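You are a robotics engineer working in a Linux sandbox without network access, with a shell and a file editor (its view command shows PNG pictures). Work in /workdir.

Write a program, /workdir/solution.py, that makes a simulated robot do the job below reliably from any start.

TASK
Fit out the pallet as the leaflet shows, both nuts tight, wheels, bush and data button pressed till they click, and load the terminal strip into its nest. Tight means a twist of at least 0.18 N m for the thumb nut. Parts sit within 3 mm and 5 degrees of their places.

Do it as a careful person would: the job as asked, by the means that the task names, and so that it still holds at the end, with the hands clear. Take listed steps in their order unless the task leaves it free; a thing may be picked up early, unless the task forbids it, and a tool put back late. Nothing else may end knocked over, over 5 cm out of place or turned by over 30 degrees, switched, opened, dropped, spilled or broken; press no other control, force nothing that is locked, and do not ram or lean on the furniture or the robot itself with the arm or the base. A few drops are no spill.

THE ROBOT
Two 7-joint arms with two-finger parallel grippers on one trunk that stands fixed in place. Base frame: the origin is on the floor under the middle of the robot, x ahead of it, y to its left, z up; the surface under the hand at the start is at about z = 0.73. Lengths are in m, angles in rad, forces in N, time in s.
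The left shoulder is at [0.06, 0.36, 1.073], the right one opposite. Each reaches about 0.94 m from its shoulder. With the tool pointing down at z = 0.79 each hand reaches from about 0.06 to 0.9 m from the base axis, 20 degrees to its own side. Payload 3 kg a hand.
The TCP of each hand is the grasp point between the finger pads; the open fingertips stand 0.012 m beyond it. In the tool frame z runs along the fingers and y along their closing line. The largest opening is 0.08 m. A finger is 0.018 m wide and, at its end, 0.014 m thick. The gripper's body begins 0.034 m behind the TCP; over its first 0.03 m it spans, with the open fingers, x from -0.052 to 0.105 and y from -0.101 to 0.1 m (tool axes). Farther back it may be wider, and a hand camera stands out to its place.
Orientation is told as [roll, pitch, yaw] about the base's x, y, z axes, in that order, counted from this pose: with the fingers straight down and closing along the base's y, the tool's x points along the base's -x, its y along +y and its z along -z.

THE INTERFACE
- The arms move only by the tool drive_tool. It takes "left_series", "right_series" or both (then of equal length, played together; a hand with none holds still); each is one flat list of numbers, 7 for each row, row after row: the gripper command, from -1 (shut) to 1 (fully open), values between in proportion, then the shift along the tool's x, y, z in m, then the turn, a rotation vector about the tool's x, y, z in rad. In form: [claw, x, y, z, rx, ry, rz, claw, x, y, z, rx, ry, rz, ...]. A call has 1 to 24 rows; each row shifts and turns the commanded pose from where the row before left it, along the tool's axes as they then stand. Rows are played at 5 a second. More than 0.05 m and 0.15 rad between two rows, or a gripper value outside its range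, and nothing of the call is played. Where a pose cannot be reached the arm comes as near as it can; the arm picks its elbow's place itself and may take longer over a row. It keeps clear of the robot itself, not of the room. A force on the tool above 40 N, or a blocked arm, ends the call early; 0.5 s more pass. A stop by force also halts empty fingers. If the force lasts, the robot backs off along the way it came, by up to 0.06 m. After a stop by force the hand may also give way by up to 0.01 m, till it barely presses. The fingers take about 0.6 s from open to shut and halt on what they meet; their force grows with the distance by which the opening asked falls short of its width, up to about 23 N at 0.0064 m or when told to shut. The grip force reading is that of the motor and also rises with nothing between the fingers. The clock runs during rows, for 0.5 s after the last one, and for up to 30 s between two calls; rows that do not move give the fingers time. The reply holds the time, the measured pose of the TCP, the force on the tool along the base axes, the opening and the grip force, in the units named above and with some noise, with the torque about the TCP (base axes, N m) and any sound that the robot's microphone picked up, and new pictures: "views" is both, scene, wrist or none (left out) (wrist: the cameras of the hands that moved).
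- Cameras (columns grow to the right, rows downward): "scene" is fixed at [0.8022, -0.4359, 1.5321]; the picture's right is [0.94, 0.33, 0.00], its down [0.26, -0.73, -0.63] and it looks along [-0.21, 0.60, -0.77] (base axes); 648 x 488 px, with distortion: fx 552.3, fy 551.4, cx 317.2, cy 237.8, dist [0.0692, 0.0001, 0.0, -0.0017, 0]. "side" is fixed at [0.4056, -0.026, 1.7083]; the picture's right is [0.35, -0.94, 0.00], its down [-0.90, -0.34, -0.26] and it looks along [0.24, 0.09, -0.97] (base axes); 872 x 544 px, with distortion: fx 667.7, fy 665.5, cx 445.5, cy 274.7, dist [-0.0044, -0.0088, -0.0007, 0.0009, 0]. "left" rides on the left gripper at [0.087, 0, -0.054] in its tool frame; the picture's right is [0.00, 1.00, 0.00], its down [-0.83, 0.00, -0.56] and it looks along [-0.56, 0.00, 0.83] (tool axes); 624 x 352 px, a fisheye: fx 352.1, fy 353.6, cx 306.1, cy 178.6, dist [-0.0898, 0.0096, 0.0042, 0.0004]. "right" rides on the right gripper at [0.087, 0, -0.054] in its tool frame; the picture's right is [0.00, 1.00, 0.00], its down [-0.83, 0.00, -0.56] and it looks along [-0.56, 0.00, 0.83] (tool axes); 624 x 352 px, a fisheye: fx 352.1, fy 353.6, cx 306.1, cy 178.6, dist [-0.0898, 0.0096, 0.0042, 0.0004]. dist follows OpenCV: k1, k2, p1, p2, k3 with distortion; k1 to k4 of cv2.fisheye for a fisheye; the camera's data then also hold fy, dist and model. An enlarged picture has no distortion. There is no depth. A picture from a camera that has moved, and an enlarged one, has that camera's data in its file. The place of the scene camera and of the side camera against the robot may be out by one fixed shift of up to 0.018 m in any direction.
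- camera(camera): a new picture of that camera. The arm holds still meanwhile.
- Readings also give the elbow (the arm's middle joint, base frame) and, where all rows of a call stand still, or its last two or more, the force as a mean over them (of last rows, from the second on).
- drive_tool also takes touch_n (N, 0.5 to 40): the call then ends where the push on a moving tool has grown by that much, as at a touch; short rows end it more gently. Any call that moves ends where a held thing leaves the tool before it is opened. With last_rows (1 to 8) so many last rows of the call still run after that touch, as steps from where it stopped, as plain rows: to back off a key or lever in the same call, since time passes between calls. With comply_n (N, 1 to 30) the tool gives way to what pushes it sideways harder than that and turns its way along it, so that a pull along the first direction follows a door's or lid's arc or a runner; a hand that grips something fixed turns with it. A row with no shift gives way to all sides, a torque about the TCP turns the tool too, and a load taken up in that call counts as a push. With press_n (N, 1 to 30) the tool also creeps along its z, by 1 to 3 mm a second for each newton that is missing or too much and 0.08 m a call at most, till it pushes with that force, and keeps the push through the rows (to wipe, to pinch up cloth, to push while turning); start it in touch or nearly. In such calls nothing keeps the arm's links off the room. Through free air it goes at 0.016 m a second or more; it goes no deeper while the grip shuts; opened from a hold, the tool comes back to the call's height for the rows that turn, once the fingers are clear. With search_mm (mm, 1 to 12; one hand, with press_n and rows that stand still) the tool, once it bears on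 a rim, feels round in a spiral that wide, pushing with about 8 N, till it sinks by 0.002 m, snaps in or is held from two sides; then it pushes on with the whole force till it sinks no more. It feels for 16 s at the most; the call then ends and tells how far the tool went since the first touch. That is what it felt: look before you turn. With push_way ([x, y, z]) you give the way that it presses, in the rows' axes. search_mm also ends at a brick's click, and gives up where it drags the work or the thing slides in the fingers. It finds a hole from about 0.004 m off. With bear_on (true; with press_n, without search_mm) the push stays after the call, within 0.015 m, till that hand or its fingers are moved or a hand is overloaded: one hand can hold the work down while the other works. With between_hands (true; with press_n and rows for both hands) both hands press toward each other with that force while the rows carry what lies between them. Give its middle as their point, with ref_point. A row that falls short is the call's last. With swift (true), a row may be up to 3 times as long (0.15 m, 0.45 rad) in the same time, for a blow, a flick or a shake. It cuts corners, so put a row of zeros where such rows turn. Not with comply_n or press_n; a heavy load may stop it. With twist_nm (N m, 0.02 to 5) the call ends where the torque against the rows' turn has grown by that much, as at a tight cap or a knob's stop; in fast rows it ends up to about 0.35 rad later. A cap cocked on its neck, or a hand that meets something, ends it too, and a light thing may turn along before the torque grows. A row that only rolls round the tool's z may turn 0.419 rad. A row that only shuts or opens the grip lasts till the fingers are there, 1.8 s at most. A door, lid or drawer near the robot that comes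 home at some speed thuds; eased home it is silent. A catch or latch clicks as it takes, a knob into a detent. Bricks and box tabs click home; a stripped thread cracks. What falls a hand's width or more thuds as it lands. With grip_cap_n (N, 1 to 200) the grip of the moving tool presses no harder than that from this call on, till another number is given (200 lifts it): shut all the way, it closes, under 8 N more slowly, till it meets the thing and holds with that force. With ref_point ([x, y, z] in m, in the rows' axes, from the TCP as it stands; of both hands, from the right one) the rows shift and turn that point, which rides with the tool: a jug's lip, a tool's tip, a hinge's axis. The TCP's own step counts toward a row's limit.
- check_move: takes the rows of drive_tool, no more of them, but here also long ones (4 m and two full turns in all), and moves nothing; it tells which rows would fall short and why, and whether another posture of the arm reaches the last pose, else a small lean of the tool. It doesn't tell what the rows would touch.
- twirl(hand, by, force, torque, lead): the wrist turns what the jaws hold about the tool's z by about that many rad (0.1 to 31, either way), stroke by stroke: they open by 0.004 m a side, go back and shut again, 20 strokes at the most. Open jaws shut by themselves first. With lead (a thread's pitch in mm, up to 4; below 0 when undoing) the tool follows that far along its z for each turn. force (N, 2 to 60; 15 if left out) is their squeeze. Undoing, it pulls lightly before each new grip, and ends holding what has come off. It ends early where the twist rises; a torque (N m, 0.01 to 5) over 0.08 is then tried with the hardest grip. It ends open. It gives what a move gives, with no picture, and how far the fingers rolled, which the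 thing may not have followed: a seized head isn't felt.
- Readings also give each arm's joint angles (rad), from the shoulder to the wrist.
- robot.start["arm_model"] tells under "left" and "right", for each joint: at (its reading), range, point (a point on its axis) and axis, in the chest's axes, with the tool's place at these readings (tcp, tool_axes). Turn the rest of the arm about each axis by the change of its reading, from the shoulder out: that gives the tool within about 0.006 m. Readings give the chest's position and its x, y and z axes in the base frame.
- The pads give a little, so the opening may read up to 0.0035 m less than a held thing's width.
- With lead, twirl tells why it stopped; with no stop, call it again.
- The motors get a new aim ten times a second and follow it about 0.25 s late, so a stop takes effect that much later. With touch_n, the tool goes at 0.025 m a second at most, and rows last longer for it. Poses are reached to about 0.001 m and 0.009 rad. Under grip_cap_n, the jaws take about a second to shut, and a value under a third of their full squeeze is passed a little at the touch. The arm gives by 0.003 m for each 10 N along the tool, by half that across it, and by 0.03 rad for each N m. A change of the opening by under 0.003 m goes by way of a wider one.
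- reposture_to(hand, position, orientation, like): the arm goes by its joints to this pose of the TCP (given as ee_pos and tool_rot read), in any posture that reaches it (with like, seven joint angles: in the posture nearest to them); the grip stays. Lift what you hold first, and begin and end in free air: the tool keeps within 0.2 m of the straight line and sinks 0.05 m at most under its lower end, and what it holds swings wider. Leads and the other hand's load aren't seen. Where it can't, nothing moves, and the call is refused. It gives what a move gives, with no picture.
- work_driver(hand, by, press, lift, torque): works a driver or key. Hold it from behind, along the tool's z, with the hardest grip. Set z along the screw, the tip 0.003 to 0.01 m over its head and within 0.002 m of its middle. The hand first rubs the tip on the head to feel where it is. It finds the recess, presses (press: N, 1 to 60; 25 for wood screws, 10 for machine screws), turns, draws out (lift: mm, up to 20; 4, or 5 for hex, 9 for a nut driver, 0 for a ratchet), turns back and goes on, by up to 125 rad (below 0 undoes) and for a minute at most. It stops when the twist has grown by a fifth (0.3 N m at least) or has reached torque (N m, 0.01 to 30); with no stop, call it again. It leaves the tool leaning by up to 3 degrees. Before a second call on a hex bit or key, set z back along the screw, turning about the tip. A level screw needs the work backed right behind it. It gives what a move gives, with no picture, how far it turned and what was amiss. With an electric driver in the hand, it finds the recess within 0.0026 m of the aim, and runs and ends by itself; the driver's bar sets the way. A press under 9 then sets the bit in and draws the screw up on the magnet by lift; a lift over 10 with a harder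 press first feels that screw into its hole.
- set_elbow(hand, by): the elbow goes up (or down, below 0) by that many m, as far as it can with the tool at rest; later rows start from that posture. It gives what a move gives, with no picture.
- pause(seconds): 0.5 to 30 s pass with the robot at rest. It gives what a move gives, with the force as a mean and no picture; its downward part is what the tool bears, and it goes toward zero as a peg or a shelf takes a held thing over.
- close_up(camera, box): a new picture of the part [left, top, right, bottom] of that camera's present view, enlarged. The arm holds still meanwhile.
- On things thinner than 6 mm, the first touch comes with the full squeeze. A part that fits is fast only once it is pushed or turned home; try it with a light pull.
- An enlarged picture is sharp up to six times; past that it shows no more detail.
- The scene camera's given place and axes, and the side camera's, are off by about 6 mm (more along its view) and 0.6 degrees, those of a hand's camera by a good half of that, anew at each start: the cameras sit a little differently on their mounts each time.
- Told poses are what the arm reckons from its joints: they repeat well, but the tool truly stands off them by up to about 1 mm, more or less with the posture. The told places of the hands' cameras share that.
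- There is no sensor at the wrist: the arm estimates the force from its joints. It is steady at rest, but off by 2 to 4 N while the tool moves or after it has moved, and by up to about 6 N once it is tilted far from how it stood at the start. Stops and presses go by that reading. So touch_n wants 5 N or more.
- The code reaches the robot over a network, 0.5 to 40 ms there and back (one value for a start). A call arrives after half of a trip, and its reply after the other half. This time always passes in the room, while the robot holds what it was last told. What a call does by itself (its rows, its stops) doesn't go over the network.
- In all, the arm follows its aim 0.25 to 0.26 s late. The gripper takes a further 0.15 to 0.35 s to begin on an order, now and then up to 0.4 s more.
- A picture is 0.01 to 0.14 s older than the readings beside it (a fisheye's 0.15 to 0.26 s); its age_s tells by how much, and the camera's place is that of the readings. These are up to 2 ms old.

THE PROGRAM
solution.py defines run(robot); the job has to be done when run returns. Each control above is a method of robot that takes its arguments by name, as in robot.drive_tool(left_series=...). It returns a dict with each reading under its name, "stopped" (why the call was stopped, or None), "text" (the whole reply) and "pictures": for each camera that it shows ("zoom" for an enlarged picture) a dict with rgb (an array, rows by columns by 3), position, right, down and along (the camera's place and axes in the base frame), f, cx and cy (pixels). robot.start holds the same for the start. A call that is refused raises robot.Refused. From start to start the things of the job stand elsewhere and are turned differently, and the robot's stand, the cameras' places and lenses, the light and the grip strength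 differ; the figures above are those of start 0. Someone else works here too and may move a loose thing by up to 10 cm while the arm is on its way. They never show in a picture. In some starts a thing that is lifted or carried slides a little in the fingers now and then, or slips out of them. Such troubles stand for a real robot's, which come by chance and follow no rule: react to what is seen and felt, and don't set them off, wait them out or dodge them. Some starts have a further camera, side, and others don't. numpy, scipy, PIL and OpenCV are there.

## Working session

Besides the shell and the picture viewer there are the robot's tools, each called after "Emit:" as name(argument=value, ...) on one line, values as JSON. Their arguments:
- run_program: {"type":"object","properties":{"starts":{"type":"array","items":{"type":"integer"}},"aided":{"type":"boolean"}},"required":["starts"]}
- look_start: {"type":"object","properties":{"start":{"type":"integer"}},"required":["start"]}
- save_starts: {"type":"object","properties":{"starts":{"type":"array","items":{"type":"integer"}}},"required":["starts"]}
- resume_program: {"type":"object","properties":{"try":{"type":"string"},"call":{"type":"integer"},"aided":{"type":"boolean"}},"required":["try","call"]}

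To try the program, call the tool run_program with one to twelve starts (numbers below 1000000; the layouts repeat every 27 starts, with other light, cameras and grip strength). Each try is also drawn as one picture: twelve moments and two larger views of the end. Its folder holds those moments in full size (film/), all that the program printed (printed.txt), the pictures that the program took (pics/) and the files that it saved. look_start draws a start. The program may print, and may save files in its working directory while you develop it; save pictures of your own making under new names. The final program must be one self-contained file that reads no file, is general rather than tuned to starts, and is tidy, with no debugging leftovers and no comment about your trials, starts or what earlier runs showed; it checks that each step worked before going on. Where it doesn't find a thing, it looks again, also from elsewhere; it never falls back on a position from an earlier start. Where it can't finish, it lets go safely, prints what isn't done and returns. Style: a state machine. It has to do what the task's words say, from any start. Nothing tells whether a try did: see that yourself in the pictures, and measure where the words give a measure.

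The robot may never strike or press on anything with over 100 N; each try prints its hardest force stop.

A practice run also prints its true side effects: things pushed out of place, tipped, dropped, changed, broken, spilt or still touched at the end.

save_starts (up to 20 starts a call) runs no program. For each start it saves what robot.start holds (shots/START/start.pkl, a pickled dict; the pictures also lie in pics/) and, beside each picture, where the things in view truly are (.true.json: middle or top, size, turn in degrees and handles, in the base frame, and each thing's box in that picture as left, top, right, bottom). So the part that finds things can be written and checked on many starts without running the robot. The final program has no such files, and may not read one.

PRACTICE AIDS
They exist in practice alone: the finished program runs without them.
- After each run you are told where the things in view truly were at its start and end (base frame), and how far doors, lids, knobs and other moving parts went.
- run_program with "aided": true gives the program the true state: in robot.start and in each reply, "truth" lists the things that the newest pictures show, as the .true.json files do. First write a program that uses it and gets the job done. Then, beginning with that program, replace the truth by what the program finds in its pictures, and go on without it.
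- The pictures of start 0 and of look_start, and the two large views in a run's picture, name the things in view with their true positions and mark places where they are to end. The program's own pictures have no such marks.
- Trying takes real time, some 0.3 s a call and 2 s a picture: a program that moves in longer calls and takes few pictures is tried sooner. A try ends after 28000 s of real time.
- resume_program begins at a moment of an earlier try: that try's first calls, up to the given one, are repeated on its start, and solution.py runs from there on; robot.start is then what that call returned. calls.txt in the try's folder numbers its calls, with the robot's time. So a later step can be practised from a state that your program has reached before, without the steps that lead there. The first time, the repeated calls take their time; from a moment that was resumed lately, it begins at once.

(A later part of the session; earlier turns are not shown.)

```bash
cd /workdir && wc -l src/* && cat src/d_arm.py
```

```text
   111 src/a_geometry.py
   259 src/b_shapes.py
   214 src/c_vision.py
   278 src/d_arm.py
   195 src/e_bench.py
   339 src/f_finding.py
   419 src/g_planning.py
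   651 src/h_job.py
  2466 total


# ---------------------------------------------------------------- the arms

class Mishap(Exception):
    """A step did not work out; the state machine takes stock and goes on from there."""


WRIST_BEHIND, WRIST_ASIDE = 0.207, 0.088
UPPER_ARM, FOREARM = 0.327, 0.393
LONGEST_SHIFT, LONGEST_TURN, LONGEST_ROLL, MOST_ROWS = 0.045, 0.14, 0.4, 24
GIVE_PER_NEWTON, FULL_SQUEEZE = 0.3 * MM, 200
STAGE = 7                             # waypoints in one call
ELBOW_RADIUS, ELBOW_PLAY = 0.12, 0.025  # the elbow's housing, and the room to leave beside it
ELBOW_STRAY = 0.05                    # how far the elbow may be to one side of its highest place
SWIVEL_STEP, MOST_SWIVEL_STEPS = 0.2, 12


class Chain:
    """An arm's joints, which follow the tool by moving as little as they can."""

    def __init__(self, model, chest):
        self.points, self.axes = np.array(model["point"]) + chest, unit(np.array(model["axis"]))
        self.zero, self.limits = np.array(model["at"]), np.array(model["range"])
        self.tool = pose(model["tcp"] + chest, Rotation.from_matrix(np.transpose(model["tool_axes"])).as_matrix())

    def at(self, joints):
        """The tool's pose, the Jacobian, and the places of shoulder, elbow and wrist."""
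        moved, points, axes = np.eye(4), np.zeros((7, 3)), np.zeros((7, 3))
        for index, (point, axis, angle) in enumerate(zip(self.points, self.axes, joints - self.zero)):
            points[index], axes[index] = apply(moved, point), moved[:3, :3] @ axis
            moved = moved @ pose(point, turn(axis * angle)) @ pose(-point)
        tool = moved @ self.tool
        return tool, np.c_[np.cross(axes, tool[:3, 3] - points), axes].T, points[[0, 3, 4]]

    def toward(self, joints, goal):
        for share in (1 / 3, 1 / 2, 1, 1):
            tool, jacobian, _ = self.at(joints)
            damped = jacobian @ jacobian.T + 1e-5 * np.eye(6)
            joints = joints + share * jacobian.T @ np.linalg.solve(damped, difference(goal, tool))
        return joints

    def elbow_along(self, joints, waypoints):
        """The elbow's y at the start and at each waypoint, and how far it has strayed aside at the end."""
        places = np.array([self.at(each)[2] for each in itertools.accumulate(waypoints, self.toward, initial=joints)])
        shoulder, elbow, wrist = places[-1]
        return places[:, 1, 1], abs((elbow - shoulder) @ unit(np.cross(UP, wrist - shoulder)))

    def swivels(self, joints, sense):
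        """Postures, one small step after the other, that leave the tool where it is."""
        tool, jacobian, _ = self.at(joints)
        way = sense * np.linalg.svd(jacobian)[2][-1]
        for _ in range(MOST_SWIVEL_STEPS):
            free = np.linalg.svd(self.at(joints)[1])[2][-1]
            way = free * np.sign(free @ way)
            joints = self.toward(joints + SWIVEL_STEP * way, tool)
            if np.any((joints < self.limits[:, 0] + 0.25) | (joints > self.limits[:, 1] - 0.25)):
                return
            yield joints


class Arm:
    """One arm: where it stands, where it was told to go, what it reaches, and its camera."""

    def __init__(self, robot, hand, readings):
        self.robot, self.hand, self.readings = robot, hand, readings
        self.side = 1 if hand == "left" else -1
        self.chain = Chain(robot.start["arm_model"][hand], np.array(robot.start["chest position"]))
        self.shoulder, self.roll_range = self.chain.points[0], self.chain.limits[6]
        self.aim = self.pose
        self.claw = 1.0
        self.camera = View(robot.start["pictures"][hand])
        self.mount = inverse(self.pose) @ self.camera.told
        self.correction = np.eye(4)
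        self.home = pose((0.42, 0.4 * self.side, 1.03), TOOL_DOWN)

    @property
    def pose(self):
        rotation = Rotation.from_euler("xyz", self.readings[self.hand + "_tool_rot"]).as_matrix()
        return pose(self.readings[self.hand + "_ee_pos"], rotation @ TOOL_DOWN)

    @property
    def opening(self):
        return self.readings[self.hand + "_opening"]

    @property
    def force(self):
        return np.array(self.readings[self.hand + "_wrist_force"])

    @property
    def joints(self):
        return np.array(self.readings[self.hand + "_joint angles"])

    @property
    def downward(self):
        """The way down, in the tool's axes."""
        return (-self.aim[2, :3]).tolist()

    def posture(self, poses):
        """For tool poses, with the elbow up: the reach to spare, the last joint's angle and the wrist's place."""
        axis = poses[:, :3, 2]
        flange, elbow = poses[:, :3, 3] - WRIST_BEHIND * axis, self.shoulder
        for _ in range(3):
            aside = unit(square_to(elbow - flange, axis))
            wrist = flange + WRIST_ASIDE * aside
            span = np.linalg.norm(wrist - self.shoulder, axis=1, keepdims=True)
            along = np.minimum((UPPER_ARM ** 2 - FOREARM ** 2 + span ** 2) / (2 * span), UPPER_ARM)
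            outward = (wrist - self.shoulder) / span
            elbow = self.shoulder + along * outward + np.sqrt(UPPER_ARM ** 2 - along ** 2) * unit(square_to(UP, outward))
        inward = unit(square_to(self.shoulder - flange, UP))
        bent = ((unit(wrist - elbow) * axis).sum(1) < math.cos(20 * DEG)) & ((aside * inward).sum(1) > 0.3)
        roll = self.side * np.arctan2((aside * poses[:, :3, 1]).sum(1), (aside * poses[:, :3, 0]).sum(1))
        middle = np.mean(self.roll_range)
        return np.where(bent, UPPER_ARM + FOREARM - span[:, 0], -1), middle + wrap(roll - middle), wrist

    def bearing(self, point):
        return math.atan2(point[1] - self.shoulder[1], point[0] - self.shoulder[0])

    def way(self, goal, shares):
        """Poses on the straight way to the goal, turning the way round that the last joint allows."""
        ends = []
        for end in (self.aim, goal):
            lean = swing(-UP, end[:3, 2])
            _, (roll,), (wrist,) = self.posture(end[None])
            about = self.bearing(wrist) + self.side * roll
            yaw = about + wrap(yaw_of(lean.T @ end[:3, :3] @ TOOL_DOWN) - about)
            ends.append(np.r_[end[:3, 3], turn_vector(lean), yaw])
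        steps = (ends[0] + share * (ends[1] - ends[0]) for share in shares)
        return np.array([pose(step[:3], turn(step[3:6]) @ tool_rotation(step[6])) for step in steps])

    def note(self, reply):
        """Keeps the readings of a reply and counts the clicks heard."""
        self.readings.update({key: value for key, value in reply.items() if key.startswith(HANDS)})
        self.readings["clicks"] += len(re.findall(r"heard: .*(snap|click)", reply["text"]))
        return reply

    def set_opening(self, width):
        self.claw = float(np.clip(width / 0.04 - 1, -1, 1))

    def still(self, count):
        return [[self.claw] + [0.0] * 6] * count

    def rows_to(self, goal, step=LONGEST_SHIFT, turn_step=LONGEST_TURN):
        """Rows that take the commanded pose straight to the goal."""
        start, rows = self.aim, []
        change = difference(goal, start)
        count = max(1, math.ceil(np.linalg.norm(change[:3]) / step), math.ceil(np.linalg.norm(change[3:]) / turn_step))
        for index in range(1, count + 1):
            local = inverse(self.aim) @ nudged(start, change * index / count)
            rows += self.own_rows([np.r_[local[:3, 3], turn_vector(local[:3, :3])]])
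        return rows

    def rows_back(self, start):
        """Rows that undo a roll of up to half a turn about the tool's z, and end at the start."""
        angle = wrap(yaw_of(inverse(start) @ self.aim) - math.pi / 2) + math.pi / 2
        count = math.ceil(abs(angle) / LONGEST_ROLL + 1e-6)
        rows = self.own_rows([[0, 0, 0, 0, 0, -angle / count]] * count)
        return rows + self.rows_to(start)

    def own_rows(self, steps):
        """Rows for shifts and turns along the tool's own axes."""
        steps = np.round(steps, 4)
        for step in steps:
            self.aim = self.aim @ pose(step[:3], turn(step[3:]))
        return [[self.claw, *step] for step in steps.tolist()]

    def play(self, rows, **options):
        """Plays rows. Returns whether they were stopped as the options ask; any other stop is a mishap."""
        for first in range(0, len(rows), MOST_ROWS):
            series = [number for row in rows[first:first + MOST_ROWS] for number in row]
            reply = self.note(self.robot.drive_tool(**{self.hand + "_series": series}, **options))
            stop = reply["stopped"] or ("out of reach" if "out of reach" in reply["text"] else None)
            if stop or "press_n" in options:
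                self.aim = self.pose
            if stop and not (options and re.search("asked|sank|feel|felt|search", stop)):
                raise Mishap(f"the {self.hand} arm was {stop}")
            if stop:
                return True
        return False

    def move(self, *goals, step=LONGEST_SHIFT, settle=0):
        """Moves through free air, then rests for some rows."""
        self.play([row for goal in goals for row in self.rows_to(goal, step)] + self.still(settle))
        if settle:
            error = difference(self.pose, self.aim)
            self.aim = nudged(self.aim, error * (1 if np.linalg.norm(error[:3]) > 1.5 * MM else 0.3))

    def follow(self, waypoints, wall):
        """Goes a longer way and comes to rest; in stages, which are shorter where the elbow nears the wall's y."""
        limit = wall - ELBOW_RADIUS
        while waypoints:
            self.place_elbow(waypoints[:STAGE], limit)
            ys, _ = self.chain.elbow_along(self.joints, waypoints[:STAGE])
            safe = (ys <= ys[0]) | (ys + 0.4 * (ys - ys[0]) < limit - ELBOW_PLAY / 3)
            count = np.cumprod(safe[1:]).sum()
            if not count:
                raise Mishap(f"the {self.hand} elbow has no room by the wall")
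            self.move(*waypoints[:count], settle=3 if count == len(waypoints) else 0)
            waypoints = waypoints[count:]

    def place_elbow(self, waypoints, limit):
        """Swivels the elbow if, on that way, it would come near the limit of its y or stray to one side."""
        def cost(posture, play):
            ys, stray = chain.elbow_along(posture, waypoints)
            return stray + 20 * max(ys.max() + play - limit, 0)

        chain, joints = self.chain, self.joints
        if cost(joints, ELBOW_PLAY) < ELBOW_STRAY:
            return
        bound, choices = max(limit - ELBOW_PLAY, chain.at(joints)[2][1, 1]), [[joints]]
        for sense in (1, -1):
            steps = list(itertools.takewhile(lambda posture: chain.at(posture)[2][1, 1] < bound, chain.swivels(joints, sense)))
            choices += [[joints, *steps[:count + 1]] for count in range(len(steps))]
        goal = {"position": self.aim[:3, 3].tolist(),
                "orientation": Rotation.from_matrix(self.aim[:3, :3] @ TOOL_DOWN).as_euler("xyz").tolist()}
        for posture in min(choices, key=lambda postures: cost(postures[-1], 1.5 * ELBOW_PLAY) + 0.004 * len(postures))[1:]:
            if np.abs(posture - self.joints).max() > 2 * SWIVEL_STEP:
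                break
            try:
                stop = self.note(self.robot.reposture_to(hand=self.hand, like=posture.tolist(), **goal))["stopped"]
            except self.robot.Refused:
                break
            if stop:
                self.aim = self.pose
                raise Mishap(f"the {self.hand} arm was {stop}")

    def feel_to(self, goal, force, step=0.004):
        """Moves to the goal unless something pushes back with that force first. Returns whether it did."""
        way = unit(difference(goal, self.aim)[:3])
        touched = self.play(self.rows_to(goal, step), touch_n=force)
        if touched:
            self.aim = shifted(goal, way * (way @ difference(self.pose, goal)[:3]))
        return touched

    def push_down(self, height, force):
        """Goes straight down to bear with that force on something expected at that height."""
        depth = max(self.aim[2, 3] - height, 0) + force * GIVE_PER_NEWTON + 2 * MM
        return self.feel_to(raised(self.aim, -depth), force, step=0.003)

    def feel_for_hole(self):
        """Bears down lightly and circles till what is held sinks in."""
        self.play(self.still(2), press_n=9, search_mm=3, push_way=self.downward)

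    def work_fingers(self, width):
        self.set_opening(width)
        self.play(self.still(1), grip_cap_n=FULL_SQUEEZE)

    def looking_at(self, point, reach, rotation):
        """The tool's pose, turned so, that has the point in the middle of the picture at that distance."""
        return pose(point - rotation @ apply(self.mount, [0, 0, reach]), rotation)

    def view_of(self, picture, screens=()):
        view = View(picture, self.correction)
        view.screens = [(hand_shape(self.opening), self.pose), *screens]
        return view

    def overview(self):
        return self.view_of(self.robot.camera(camera=self.hand)["pictures"][self.hand])

    def close_up(self, point, radius, screens=()):
        """An enlarged picture of a ball round the point, with the things that may hide some of it."""
        camera = self.camera
        local = apply(inverse(self.pose @ self.mount @ self.correction), [point])
        half = np.clip(radius / np.linalg.norm(local) * camera.focal[0], 52, camera.size[1] / 2)
        middle = np.clip(pixels_of(local, camera.focal, camera.centre, camera.lens)[0], half, camera.size - half)
        box = np.r_[middle - half, middle + half].round().astype(int).tolist()
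        return self.view_of(self.robot.close_up(camera=self.hand, box=box)["pictures"]["zoom"], screens)


def move_together(arms, shift, step):
    """Shifts both hands alike."""
    rows = {arm.hand + "_series": arm.rows_to(shifted(arm.aim, shift), step) + arm.still(1) for arm in arms}
    count = max(map(len, rows.values()))
    series = {key: sum(own + own[-1:] * (count - len(own)), []) for key, own in rows.items()}
    if arms[0].note(arms[0].robot.drive_tool(**series))["stopped"]:
        for arm in arms:
            arm.aim = arm.pose
        raise Mishap("the hands were stopped as they moved together")
```

```bash
cd /workdir && cat src/g_planning.py
```

```text
# ---------------------------------------------------------------- planning grips and ways

PAD_POINT, PAD_TIP, PAD_HALF = 6, 12.5, 9  # mm: the point of the pad that takes a part, its end, its half width
PICK_PLAYS, RELEASE_PLAY = (5, 2), 2.5     # mm between each open finger and the part
PRESS_OPENING = 10                         # mm: leaves room for a post between the fingertips
LEAST_SPARE_REACH = 0.012
ROLL_MARGIN = 0.45
RELAY_COST = 5


# The hand's body, the box on its back, the camera with its bracket, and the last link, in the tool frame.
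HAND_SKIN = np.vstack([box_skin((-20, -101, -90), (20, 101, -34), 14), box_skin((-52, -42, -95), (-24, 42, -42), 14),
                       box_skin((20, -15, -95), (75, 15, -66), 15), box_skin((70, -24, -72), (98, 24, -49), 14),
                       box_skin((80, -24, -100), (112, 24, -74), 16), box_skin((-40, -40, -230), (40, 40, -100), 40)])
WRIST_SKIN = 0.07 * unit(np.array([p for p in itertools.product((-1, 0, 1), repeat=3) if any(p)], float))


@cache
def finger_skin(width, play):
    """The room that the fingers take between holding that width and standing off it by play."""
    one = np.vstack([box_skin((-half, width / 2, near), (half, width / 2 + play + thickness, far), 4 if far > 10 else 7)
                     for near, far, thickness, half in FINGER_SECTIONS])
    return np.vstack([one, one * [1, -1, 1]])


def carried(poses, points):
    """The points of the tool frame for each of many poses."""
    return points @ poses[:, :3, :3].transpose(0, 2, 1) + poses[:, None, :3, 3]


def pose_costs(arm, poses, terrain, fingers):
    """How awkward each tool pose is; infinite if it is out of reach or would hit something."""
    slant = np.abs(poses[:, 2, 1])
    costs = np.where((slant < 0.5) & (poses[:, 2, 2] < -0.45), 5 * slant, np.inf)
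    left = np.flatnonzero(np.isfinite(costs))
    spare, roll, wrist = arm.posture(poses[left])
    low, high = arm.roll_range
    possible = (spare > LEAST_SPARE_REACH) & (roll > low + ROLL_MARGIN) & (roll < high - ROLL_MARGIN)
    costs[left] += np.where(possible, 60 * np.maximum(0.035 - spare, 0) + 0.25 * np.abs(roll), np.inf)
    left, wrist = left[possible], wrist[possible]
    body = np.minimum(terrain.gap(carried(poses[left], HAND_SKIN), 7), terrain.gap(wrist[:, None] + WRIST_SKIN, 7))
    costs[left] += np.where(body < 3 * MM, np.inf, np.maximum(1.5 - body / 0.01, 0))
    left = np.flatnonzero(np.isfinite(costs))
    points = carried(poses[left], fingers)
    for margin, penalty in ((1, np.inf), (3, 2), (6, 0.7)):
        costs[left] += np.where(terrain.gap(points, margin) < 0.4 * MM, penalty, 0)
    return costs


def crowding(points, terrain):
    """How short of room a part would be with its points at each of many places; 100 or more off the bare board."""
    near = sum(penalty * (terrain.under(points, margin).max(-1) > BOARD_TOP + MM) for margin, penalty in ((8, 100), (18, 2), (30, 1)))
    return near + 100 * (terrain.under(points, -8).min(-1) < BOARD_TOP - MM)


def touching(point):
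    """Tool poses that put the fingertips on a point from above, and a cost for each."""
    yaws, leans = np.array(list(itertools.product(range(0, 360, 15), (0, -12, 12, -24, 24)))).T
    tips = [pose((-np.sign(lean) * PAD_HALF * MM, 0, -PAD_TIP * MM)) for lean in leans]
    return np.array([pose(point, tool_rotation(yaw * DEG, lean * DEG)) for yaw, lean in zip(yaws, leans)]) @ tips, np.abs(leans) / 12


@dataclass
class Grip:
    """The tool's pose in a part's frame, and the width in mm that it then holds."""
    tool: np.ndarray
    width: float
    cost: float = 0.0
    onset: np.ndarray = None  # the tool's pose as it shuts, if that tips the part
    firm: bool = True         # good enough to fit the part with


def pad_depth(lean):
    """How far in mm the lowest corner of a leaning finger lies under its pad's point."""
    return (PAD_TIP - PAD_POINT) * math.cos(lean) + PAD_HALF * abs(math.sin(lean))


def grip_pose(point, yaw, lean):
    """The tool's pose that has its pad's point at that point, given in mm."""
    rotation = tool_rotation(yaw, lean)
    return pose((np.array(point) - PAD_POINT * rotation[:, 2]) * MM, rotation)


def plain_grips(kind):
    """Grips across a part. Those that lean far serve where it lies on its side."""
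    leans = {sign * lean for lean in (0, 10, 20, 30, 35, 40, 45, 50, 55, 60, 70, 80, 90) for sign in (-1, 1)}
    shifts = {NEST: (0, -20, 20, -40, 40), STRIP: (0, -12, 12)}.get(kind, (0,))
    sides = [(yaw, kind.width) for yaw in ((90, -90) if kind.spins == 1 else (90,))] + [(0, 26)] * (kind is FLAG)
    for (yaw, width), lean, shift, lift in itertools.product(sides, sorted(leans), shifts, (0, 2.5)):
        if abs(lean) > 30 and (kind is NEST or shift):
            continue
        toward_hand = unit(square_to(-tool_rotation(yaw * DEG, lean * DEG)[:, 2], UP))
        when_lying = max(0, pad_depth((90 - abs(lean)) * DEG) + 1.3 - kind.width / 2) if abs(lean) >= 30 else 0
        for offset in {0, when_lying}:
            point = offset * toward_hand + [0, shift, kind.floor + 2 + pad_depth(lean * DEG) + lift]
            cost = abs(lean) / 12 + abs(shift) / 25 + lift / 2 + offset / 2 + 3 * (width != kind.width)
            yield Grip(grip_pose(point, yaw * DEG, lean * DEG), width, cost)


def reaching_grips(kind):
    """Grips that get at the strip or the nest where no plain one does: tipped over, or by a wall of the pocket."""
    if kind is STRIP:
        choices = [(0, 30, 0.5, tip) for tip in (-12, 12)]
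    else:
        choices = [(x, width, 3, tip * np.sign(x)) for x, width in ((-25.25, 5.5), (18.25, 19.5)) for tip in (0, 6, 11)]
    for (x, width, floor, tip), yaw, shift, lean in itertools.product(choices, (90, -90), (0, -22, 22), (0, -15, 15)):
        if kind is STRIP or not lean:
            tool = grip_pose((x, shift, floor + pad_depth(lean * DEG)), yaw * DEG, lean * DEG)
            pivot = pose(np.array([x - np.sign(tip) * width / 2 * (kind is NEST), 0, floor]) * MM)
            onset = pivot @ pose(rotation=about_y(tip * DEG)) @ inverse(pivot) @ tool
            yield Grip(tool, width, 4 + abs(tip) / 5 + abs(shift) / 22 + abs(lean) / 12, onset, firm=False)


def slanting_grips(kind):
    """Grips from edge to opposite edge of the strip or the nest, for when it leans on something."""
    half_width, half_length, half_height = kind.shape.solids[0][2] / MM
    for sense, beyond, yaw, shift in itertools.product((-1, 1), (0, 12), (90, -90), (0, -0.3, 0.3)):
        roll = about_y(sense * (math.atan2(half_height, half_width) + beyond * DEG))
        across, _, along = np.abs([half_width, 0, -sense * half_height] @ roll)
        tool = pose(rotation=roll) @ grip_pose((0, shift * half_length, 2.5 - along), yaw * DEG, 0)
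        yield Grip(tool, 2 * across, 7 + beyond / 12 + 3 * abs(shift), firm=False)


def lengthwise_grips(kind):
    """Grips from end to end of a round part that lies on its side."""
    heights = kind.shape.skin[:, 2] / MM
    least = max(0, pad_depth(0) + 1.3 - kind.width / 2)
    for side, rise in itertools.product((-1, 1), {least, max(least, 4)}):
        point = np.array([rise, 0, (heights.max() + heights.min()) / 2])
        tool = pose(point * MM, about_y(90 * DEG)) @ grip_pose((0, 0, 0), side * 90 * DEG, 0)
        yield Grip(tool, np.ptp(heights), 5 + (rise - least) / 2, firm=False)


def overturned_grips(kind):
    """Grips for a part that has fallen badly: upside down, askew or on edge."""
    heights = kind.shape.skin[:, 2] / MM
    if not kind.reversible and kind is not NEST:
        upside_down = pose((0, 0, (heights.max() + kind.floor) * MM), about_y(math.pi))
        yield from (Grip(upside_down @ grip.tool, grip.width, grip.cost + 1, firm=False) for grip in plain_grips(kind))
    if kind.spins == ROUND:
        for lean, (along, back) in itertools.product(range(0, 360, 15), ((0, 0), (0, 4), (-5, 2), (5, 2))):
            tool = grip_pose((0, 0, 0), 90 * DEG, lean * DEG) @ pose(np.array([along, 0, -back]) * MM)
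            yield Grip(tool, kind.width, 8 + (abs(along) + back) / 3, firm=False)
    else:
        leans = range(-30, 31, 15) if kind is NEST else range(-50, 51, 5)
        for side, yaw, lean in itertools.product((-90, 90), (-90, 90), leans):
            tool = grip_pose((0, 0, kind.width / 2 - 9), yaw * DEG, lean * DEG)
            yield Grip(pose(rotation=about_y(side * DEG)) @ tool, np.ptp(heights), 6 + abs(lean) / 12, firm=False)


@cache
def grips_of(kind):
    """The ways to hold a part, the plainest first."""
    grips = list(plain_grips(kind))
    if kind.spins == ROUND:
        grips += [*lengthwise_grips(kind), *overturned_grips(kind)]
    elif kind.large:
        grips += [*reaching_grips(kind), *slanting_grips(kind), *overturned_grips(kind)]
    return sorted(grips, key=lambda grip: grip.cost)


def spun(kind, poses):
    """Each of the poses in all the turns that leave the part looking the same."""
    spins = np.array([pose(rotation=about_z(2 * math.pi * index / kind.spins)) for index in range(kind.spins)])
    return (np.array(poses)[:, None] @ spins).reshape(-1, 4, 4)


def alike(kind, a, b):
    """Whether two poses of a part would do equally well or badly."""
    if kind.spins != ROUND:
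        return turn_between(spun(kind, [a]), b).min() < 0.1
    return angle_between(a[:3, 2], b[:3, 2]) < 0.1 and (distance(a, b) < 0.05 or a[2, 2] < 0.5)


def turn_between(poses, other):
    return np.arccos(np.clip(((poses[:, :3, :3] * other[:3, :3]).sum((1, 2)) - 1) / 2, -1, 1))


@dataclass
class Move:
    """One arm takes a part with a grip and brings it to a target: its seat or a free spot."""
    arm: Arm
    part: Part
    grip: Grip
    pick: np.ndarray
    target: np.ndarray
    cost: float
    play: float
    seat: Seat = None


@dataclass
class Drag:
    """One arm bears on a part with its shut fingertips, from that pose, and shifts them sideways."""
    arm: Arm
    part: Part
    start: np.ndarray
    shift: np.ndarray
    cost: float
    seat = None


class Planner:
    """Chooses arms, grips and places. The more doubt, the more it strays from its first choice."""

    def __init__(self, arms, bench):
        self.arms, self.bench = arms, bench
        self.doubt = 0.0
        self.failed = []  # tool poses that could not be got to
        self.play = PICK_PLAYS[0]
        self.chance = np.random.default_rng(0)

    def best(self, arm, poses, terrain, fingers, turned_from, extra=0.0):
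        """The cost and the index of the best of some tool poses."""
        costs = pose_costs(arm, poses, terrain, fingers) + extra + 0.5 * turn_between(poses, turned_from)
        costs += self.doubt * self.chance.random(len(costs))
        for failed in self.failed:
            costs += 8 * ((np.linalg.norm(poses[:, :3, 3] - failed[:3, 3], axis=1) < 0.012) & (turn_between(poses, failed) < 0.35))
        return costs.min(), costs.argmin()

    def allows(self, arm, tool, width):
        """Whether the arm can let go of something that wide at that pose."""
        return np.isfinite(pose_costs(arm, tool[None], self.bench.terrain(), finger_skin(width, RELEASE_PLAY))[0])

    def placing(self, arm, kind, grip, terrain, targets, turned_from):
        """The cost of bringing a held part to the best of the (pose, cost) targets, and that pose."""
        poses = spun(kind, [where for where, _ in targets])
        cost, index = self.best(arm, poses @ grip.tool, terrain, finger_skin(grip.width, RELEASE_PLAY), turned_from,
                                np.repeat([cost for _, cost in targets], kind.spins))
        return cost, poses[index]

    def moving(self, part, targets, terrain, seat=None):
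        """The best way to take the part to one of the targets in one grip, or None."""
        ends = [part.pose, part.pose @ END_OVER_END][:1 + part.kind.reversible]
        best, poses = None, spun(part.kind, ends)
        for grip, arm in itertools.product(grips_of(part.kind), self.arms):
            if not targets or (best and grip.cost >= best.cost):
                break
            picks = poses @ (grip.tool if grip.onset is None else grip.onset)
            if seat and not grip.firm or picks[:, 2, 2].min() > -0.45:
                continue
            cost, index = self.best(arm, picks, terrain, finger_skin(grip.width, self.play), arm.aim)
            cost += grip.cost + 0.6 * (distance(arm.aim, arm.home) < 0.02)
            if cost < (best.cost if best else np.inf):
                more, target = self.placing(arm, part.kind, grip, terrain, targets, picks[index])
                if cost + more < (best.cost if best else np.inf):
                    best = Move(arm, part, grip, picks[index], target, cost + more, self.play, seat)
        return best

    def fitting(self, part, seat, terrain):
        return self.moving(part, [(seat.on(self.bench.pallet), 0)], terrain, seat)

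    def free_spots(self, part, rotations, keep_clear=()):
        """Poses at which the part could stand on the board with room round it, each with a cost."""
        bench, spots = self.bench, []
        terrain = bench.terrain(part, keep_clear)
        grid = apply(bench.board, np.array(list(itertools.product(range(-105, 106, 21), range(-280, 281, 28), [0]))) * MM)
        far = np.max([np.linalg.norm((grid - arm.shoulder)[:, :2], axis=1) for arm in self.arms], 0)
        for rotation in rotations:
            skin = part.kind.shape.skin @ rotation.T
            costs = crowding(grid[:, None] + skin, terrain) + 8 * np.maximum(far - 0.72, 0)
            costs += np.linalg.norm(grid - part.pose[:3, 3], axis=1)
            spots += [(pose(grid[index] - skin[:, 2].min() * UP, rotation), costs[index])
                      for index in np.argsort(costs)[:30] if costs[index] < 100]
        return spots

    def upright_spots(self, part, keep_clear=()):
        if part.kind in (DOWEL, FLAG):
            return self.empty_holders(part)
        yaws = (0,) if part.kind.spins == ROUND else np.arange(0, 360 / part.kind.spins, 45)
        return self.free_spots(part, [about_z(yaw * DEG) for yaw in yaws], keep_clear)

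    def empty_holders(self, part):
        taken = [other.pose for other in self.bench.loose if other is not part]
        return [(where, 0) for kind, where in self.bench.holders()
                if kind is part.kind and all(distance(where, other) > 0.012 for other in taken)
                ] + [(part.pose, -1)] * self.bench.in_holder(part)

    def stopovers(self, part, keep_clear):
        """Lists of targets for a part that cannot go to its seat at once, the most helpful list first."""
        yield self.upright_spots(part, keep_clear)
        turns = [about_z(yaw * DEG) for yaw in range(0, 360, 30)]
        if part.kind.rights_itself and part.tilt > (15 if part.kind.large else 30) * DEG:
            tilts = [about_y(sense * part.kind.rights_itself * DEG) for sense in (1, -1)[:1 + (part.kind is NEST)]]
            spots = self.free_spots(part, [t @ tilt for t in turns for tilt in tilts], keep_clear)
            yield [(where, cost + 2) for where, cost in spots[::3]]
        if part.tilt > 40 * DEG and part.kind is not NEST:
            on_side = about_y(90 * DEG) if part.kind is FLAG else about_x(90 * DEG)
            yield [(where, cost + 5) for where, cost in self.free_spots(part, [t @ on_side for t in turns], keep_clear)[::3]]

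    def relaying(self, part, seat, terrain, keep_clear=(), twice=False):
        """A move to a free spot from which the part gets on to the seat, if there is one, at once or by another; or None."""
        for spots in self.stopovers(part, keep_clear):
            for _ in range(8):
                move = self.moving(part, spots, terrain)
                if not move:
                    break
                there = Part(part.kind, levelled(move.target))
                onward = seat and (self.relaying if twice else self.fitting)(there, seat, terrain)
                if onward or not seat:
                    move.cost += RELAY_COST + (onward.cost if onward else 0)
                    return move
                spots = [(where, cost) for where, cost in spots if not alike(part.kind, where, move.target)]
        return None

    def fetching(self, part, seat, keep_clear=()):
        """The first move of the best way to get the part into the seat or, with no seat, out of the way."""
        terrain = self.bench.terrain(part)
        for twice, self.play in itertools.product((False, True), PICK_PLAYS):
            moves = [seat and self.fitting(part, seat, terrain)]
            if not moves[0] or moves[0].cost > RELAY_COST + 3:
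                moves.append(self.relaying(part, seat, terrain, keep_clear, twice))
            if any(moves):
                return min(filter(None, moves), key=lambda move: move.cost)
        return None

    def freeing(self, part):
        """For a part that has no way to its seat: a move to a place with more room, else a drag, else None."""
        terrain, level = self.bench.terrain(part), levelled(part.pose)
        if crowding(apply(part.pose, part.kind.shape.skin), terrain) > 1:
            spots = self.free_spots(part, [about_z(yaw * DEG) @ level[:3, :3] for yaw in range(0, 360, 45)])
            for self.play in PICK_PLAYS:
                if move := self.moving(part, spots[::2], terrain):
                    return move
        elif abs(level[2, 2]) > 0.5:
            return None
        return min(self.drags(part, terrain), key=lambda drag: drag.cost, default=None)

    def drags(self, part, terrain):
        """Ways to slide a part off what it leans on, or to topple one that stands on edge onto its foot."""
        kind, points = part.kind, apply(part.pose, part.kind.shape.cloud)
        own, middle, sunk = Terrain(placed([part])), points.mean(0), min(terrain.gap(points, -1), 0)
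        for heading, length in itertools.product(range(0, 360, 15), (0.025, 0.045, 0.065)):
            way = about_z(heading * DEG)[:, 0]
            path = points + np.outer(np.arange(length, 0, -4 * MM), way)[:, None]
            overturns = abs(part.pose[2, 2]) < 0.5 and not kind.reversible and way @ part.pose[:3, 2] > -0.7
            rolled_to = path[0].mean(0) + 0.25 * way * (kind.spins == ROUND)
            off_table = apply(inverse(self.bench.board), rolled_to)[0] < (20 - TABLE_AHEAD) * MM
            if terrain.gap(path, -1).min() < sunk - 2 * MM or off_table or overturns and kind.large:
                continue
            covered = [terrain.under(path[0], margin) > BOARD_TOP + MM for margin in (0, 3, 8, 18)]
            cost = 30 * length + 5 * overturns + 20 * covered[0].mean() + 2 * np.any(covered, 1).sum()
            spot = middle + way * 0.6 * ((points - middle) @ way).max() * (not is_level(part.pose, 15))
            spot[2] = points[np.linalg.norm((points - spot)[:, :2], axis=1) < 10 * MM, 2].max(initial=0)
            starts, extra = touching(spot)
            extra[own.gap(carried(starts, HAND_SKIN), 5) < 3 * MM] = np.inf
            for arm in self.arms:
                at_end = pose_costs(arm, pose(length * way) @ starts, terrain, finger_skin(0, 0))
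                more, index = self.best(arm, starts, terrain, finger_skin(0, 0), arm.aim, 3 * extra + at_end)
                if np.isfinite(more):
                    yield Drag(arm, part, starts[index], length * way, cost + more / 3)

    def pairing(self, parts, seats):
        """Pairs of part and seat that make the least work in all: first a part in the way, then the easiest."""
        costs, self.play = np.zeros((len(parts), len(seats))), PICK_PLAYS[0]
        for row, part in enumerate(parts if costs.size > 1 else []):
            terrain = self.bench.terrain(part)
            moves = (self.fitting(part, seat, terrain) for seat in seats)
            costs[row] = [min(move.cost if move else np.inf, RELAY_COST + 6) for move in moves]
        pairs = sorted(zip(*linear_sum_assignment(costs)), key=lambda pair: costs[pair] - 50 * self.bench.on_pallet(parts[pair[0]]))
        return [(parts[row], seats[column]) for row, column in pairs]

    def pressing(self, seat):
        """The arm and the tool's pose that put the fingertips on top of the part in a seat."""
        top = raised(seat.on(self.bench.pallet), seat.kind.shape.skin[:, 2].max())[:3, 3]
        terrain, (poses, extra) = self.bench.terrain(seat), touching(top)
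        (cost, index), arm = min(((self.best(arm, poses, terrain, finger_skin(PRESS_OPENING, 0), arm.aim, extra), arm)
                                  for arm in self.arms), key=lambda choice: choice[0])
        if not np.isfinite(cost):
            raise Mishap(f"no finger gets at the top of the {seat.kind.name}")
        return arm, poses[index]

    def viewpoint(self, arm, point, reach, turn_by):
        """A pose from which the arm's camera sees the point, as near to that distance and turn as may be."""
        choices = list(itertools.product((1, 1.15, 1.3), (1, 0.7, 0.4, 0), (0, 10, 20, 30)))
        poses = np.array([arm.looking_at(point, reach * farther, tool_rotation(arm.bearing(point) + turn_by * share, lean * DEG))
                          for farther, share, lean in choices])
        extra = np.array([5 * farther - 4 * share + lean / 20 for farther, share, lean in choices])
        costs = pose_costs(arm, poses, self.bench.terrain(), finger_skin(80, 0)) + extra
        return poses[costs.argmin()] if np.isfinite(costs.min()) else None

    def pallet_pull(self, spare):
        """How far the pallet has to come nearer for all its seats to be reached with that much to spare."""
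        def reached(seat, pallet):
            point, lean = seat.on(pallet)[:3, 3], {NUT: 0, NEST: 3, STRIP: 3}.get(seat.kind, 18) * DEG
            return any(arm.posture(pose(point, tool_rotation(arm.bearing(point), share * lean))[None])[0] > spare
                       for arm in self.arms for share in (0, 1))

        pulls = np.arange(0, 0.1, 0.005)
        return next((pull for pull in pulls if all(reached(seat, shifted(self.bench.pallet, [-pull, 0, 0]))
                                                   for seat in self.bench.seats)), pulls[-1])

    def post_grip(self, arm):
        """A grip on the pallet's front post on the arm's own side that leaves room for the other hand."""
        pallet, (x, y) = self.bench.pallet, POSTS[2]
        choices = list(itertools.product(range(60, 121, 15), (0, 10, 20, 30)))
        poses = np.array([pallet @ grip_pose((x, y * arm.side, 4.5 + pad_depth(lean * DEG)), -arm.side * yaw * DEG, lean * DEG)
                          for yaw, lean in choices])
        own_side = (arm.side * carried(inverse(pallet) @ poses, HAND_SKIN)[..., 1]).min(1) > 0.012
        terrain = Terrain([thing for thing in self.bench.things() if thing[0] is not PALLET])
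        extra = np.where(own_side, [abs(yaw - 90) / 20 + lean / 30 for yaw, lean in choices], np.inf)
        cost, index = self.best(arm, poses, terrain, finger_skin(8, 8), arm.aim, extra)
        return poses[index] if np.isfinite(cost) else None


def route(arm, goal, terrain, load=None):
    """Waypoints to the goal that lift the hand and its load, given as points in the tool frame, over all things."""
    fine = arm.way(goal, np.linspace(0, 1, 9))
    swept = sum(np.linalg.norm(difference(a, b)[3:]) for a, b in zip(fine, fine[1:]))
    count = max(1, math.ceil(max(distance(arm.aim, goal) / (0.85 * LONGEST_SHIFT), swept / (0.95 * LONGEST_TURN))))
    fine = arm.way(goal, np.linspace(0, 1, 3 * count + 1))
    points = np.vstack([HAND_SKIN, finger_skin(round(arm.opening / MM / 4) * 4, 10), *([] if load is None else [load])])
    heights = fine[:, 2, 3] + np.maximum(0.012 - terrain.gap(carried(fine, points), 7), 0)
    heights = np.minimum(np.maximum.accumulate(heights), np.maximum.accumulate(heights[::-1])[::-1])
    lifts = [(heights - fine[:, 2, 3])[max(index - 2, 0):index + 3].max() for index in range(0, len(fine), 3)]
    waypoints = [raised(waypoint, lift) for waypoint, lift in zip(fine[::3], lifts)]
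    return waypoints[int(lifts[0] < MM):] + [goal] * int(lifts[-1] > 0)
```

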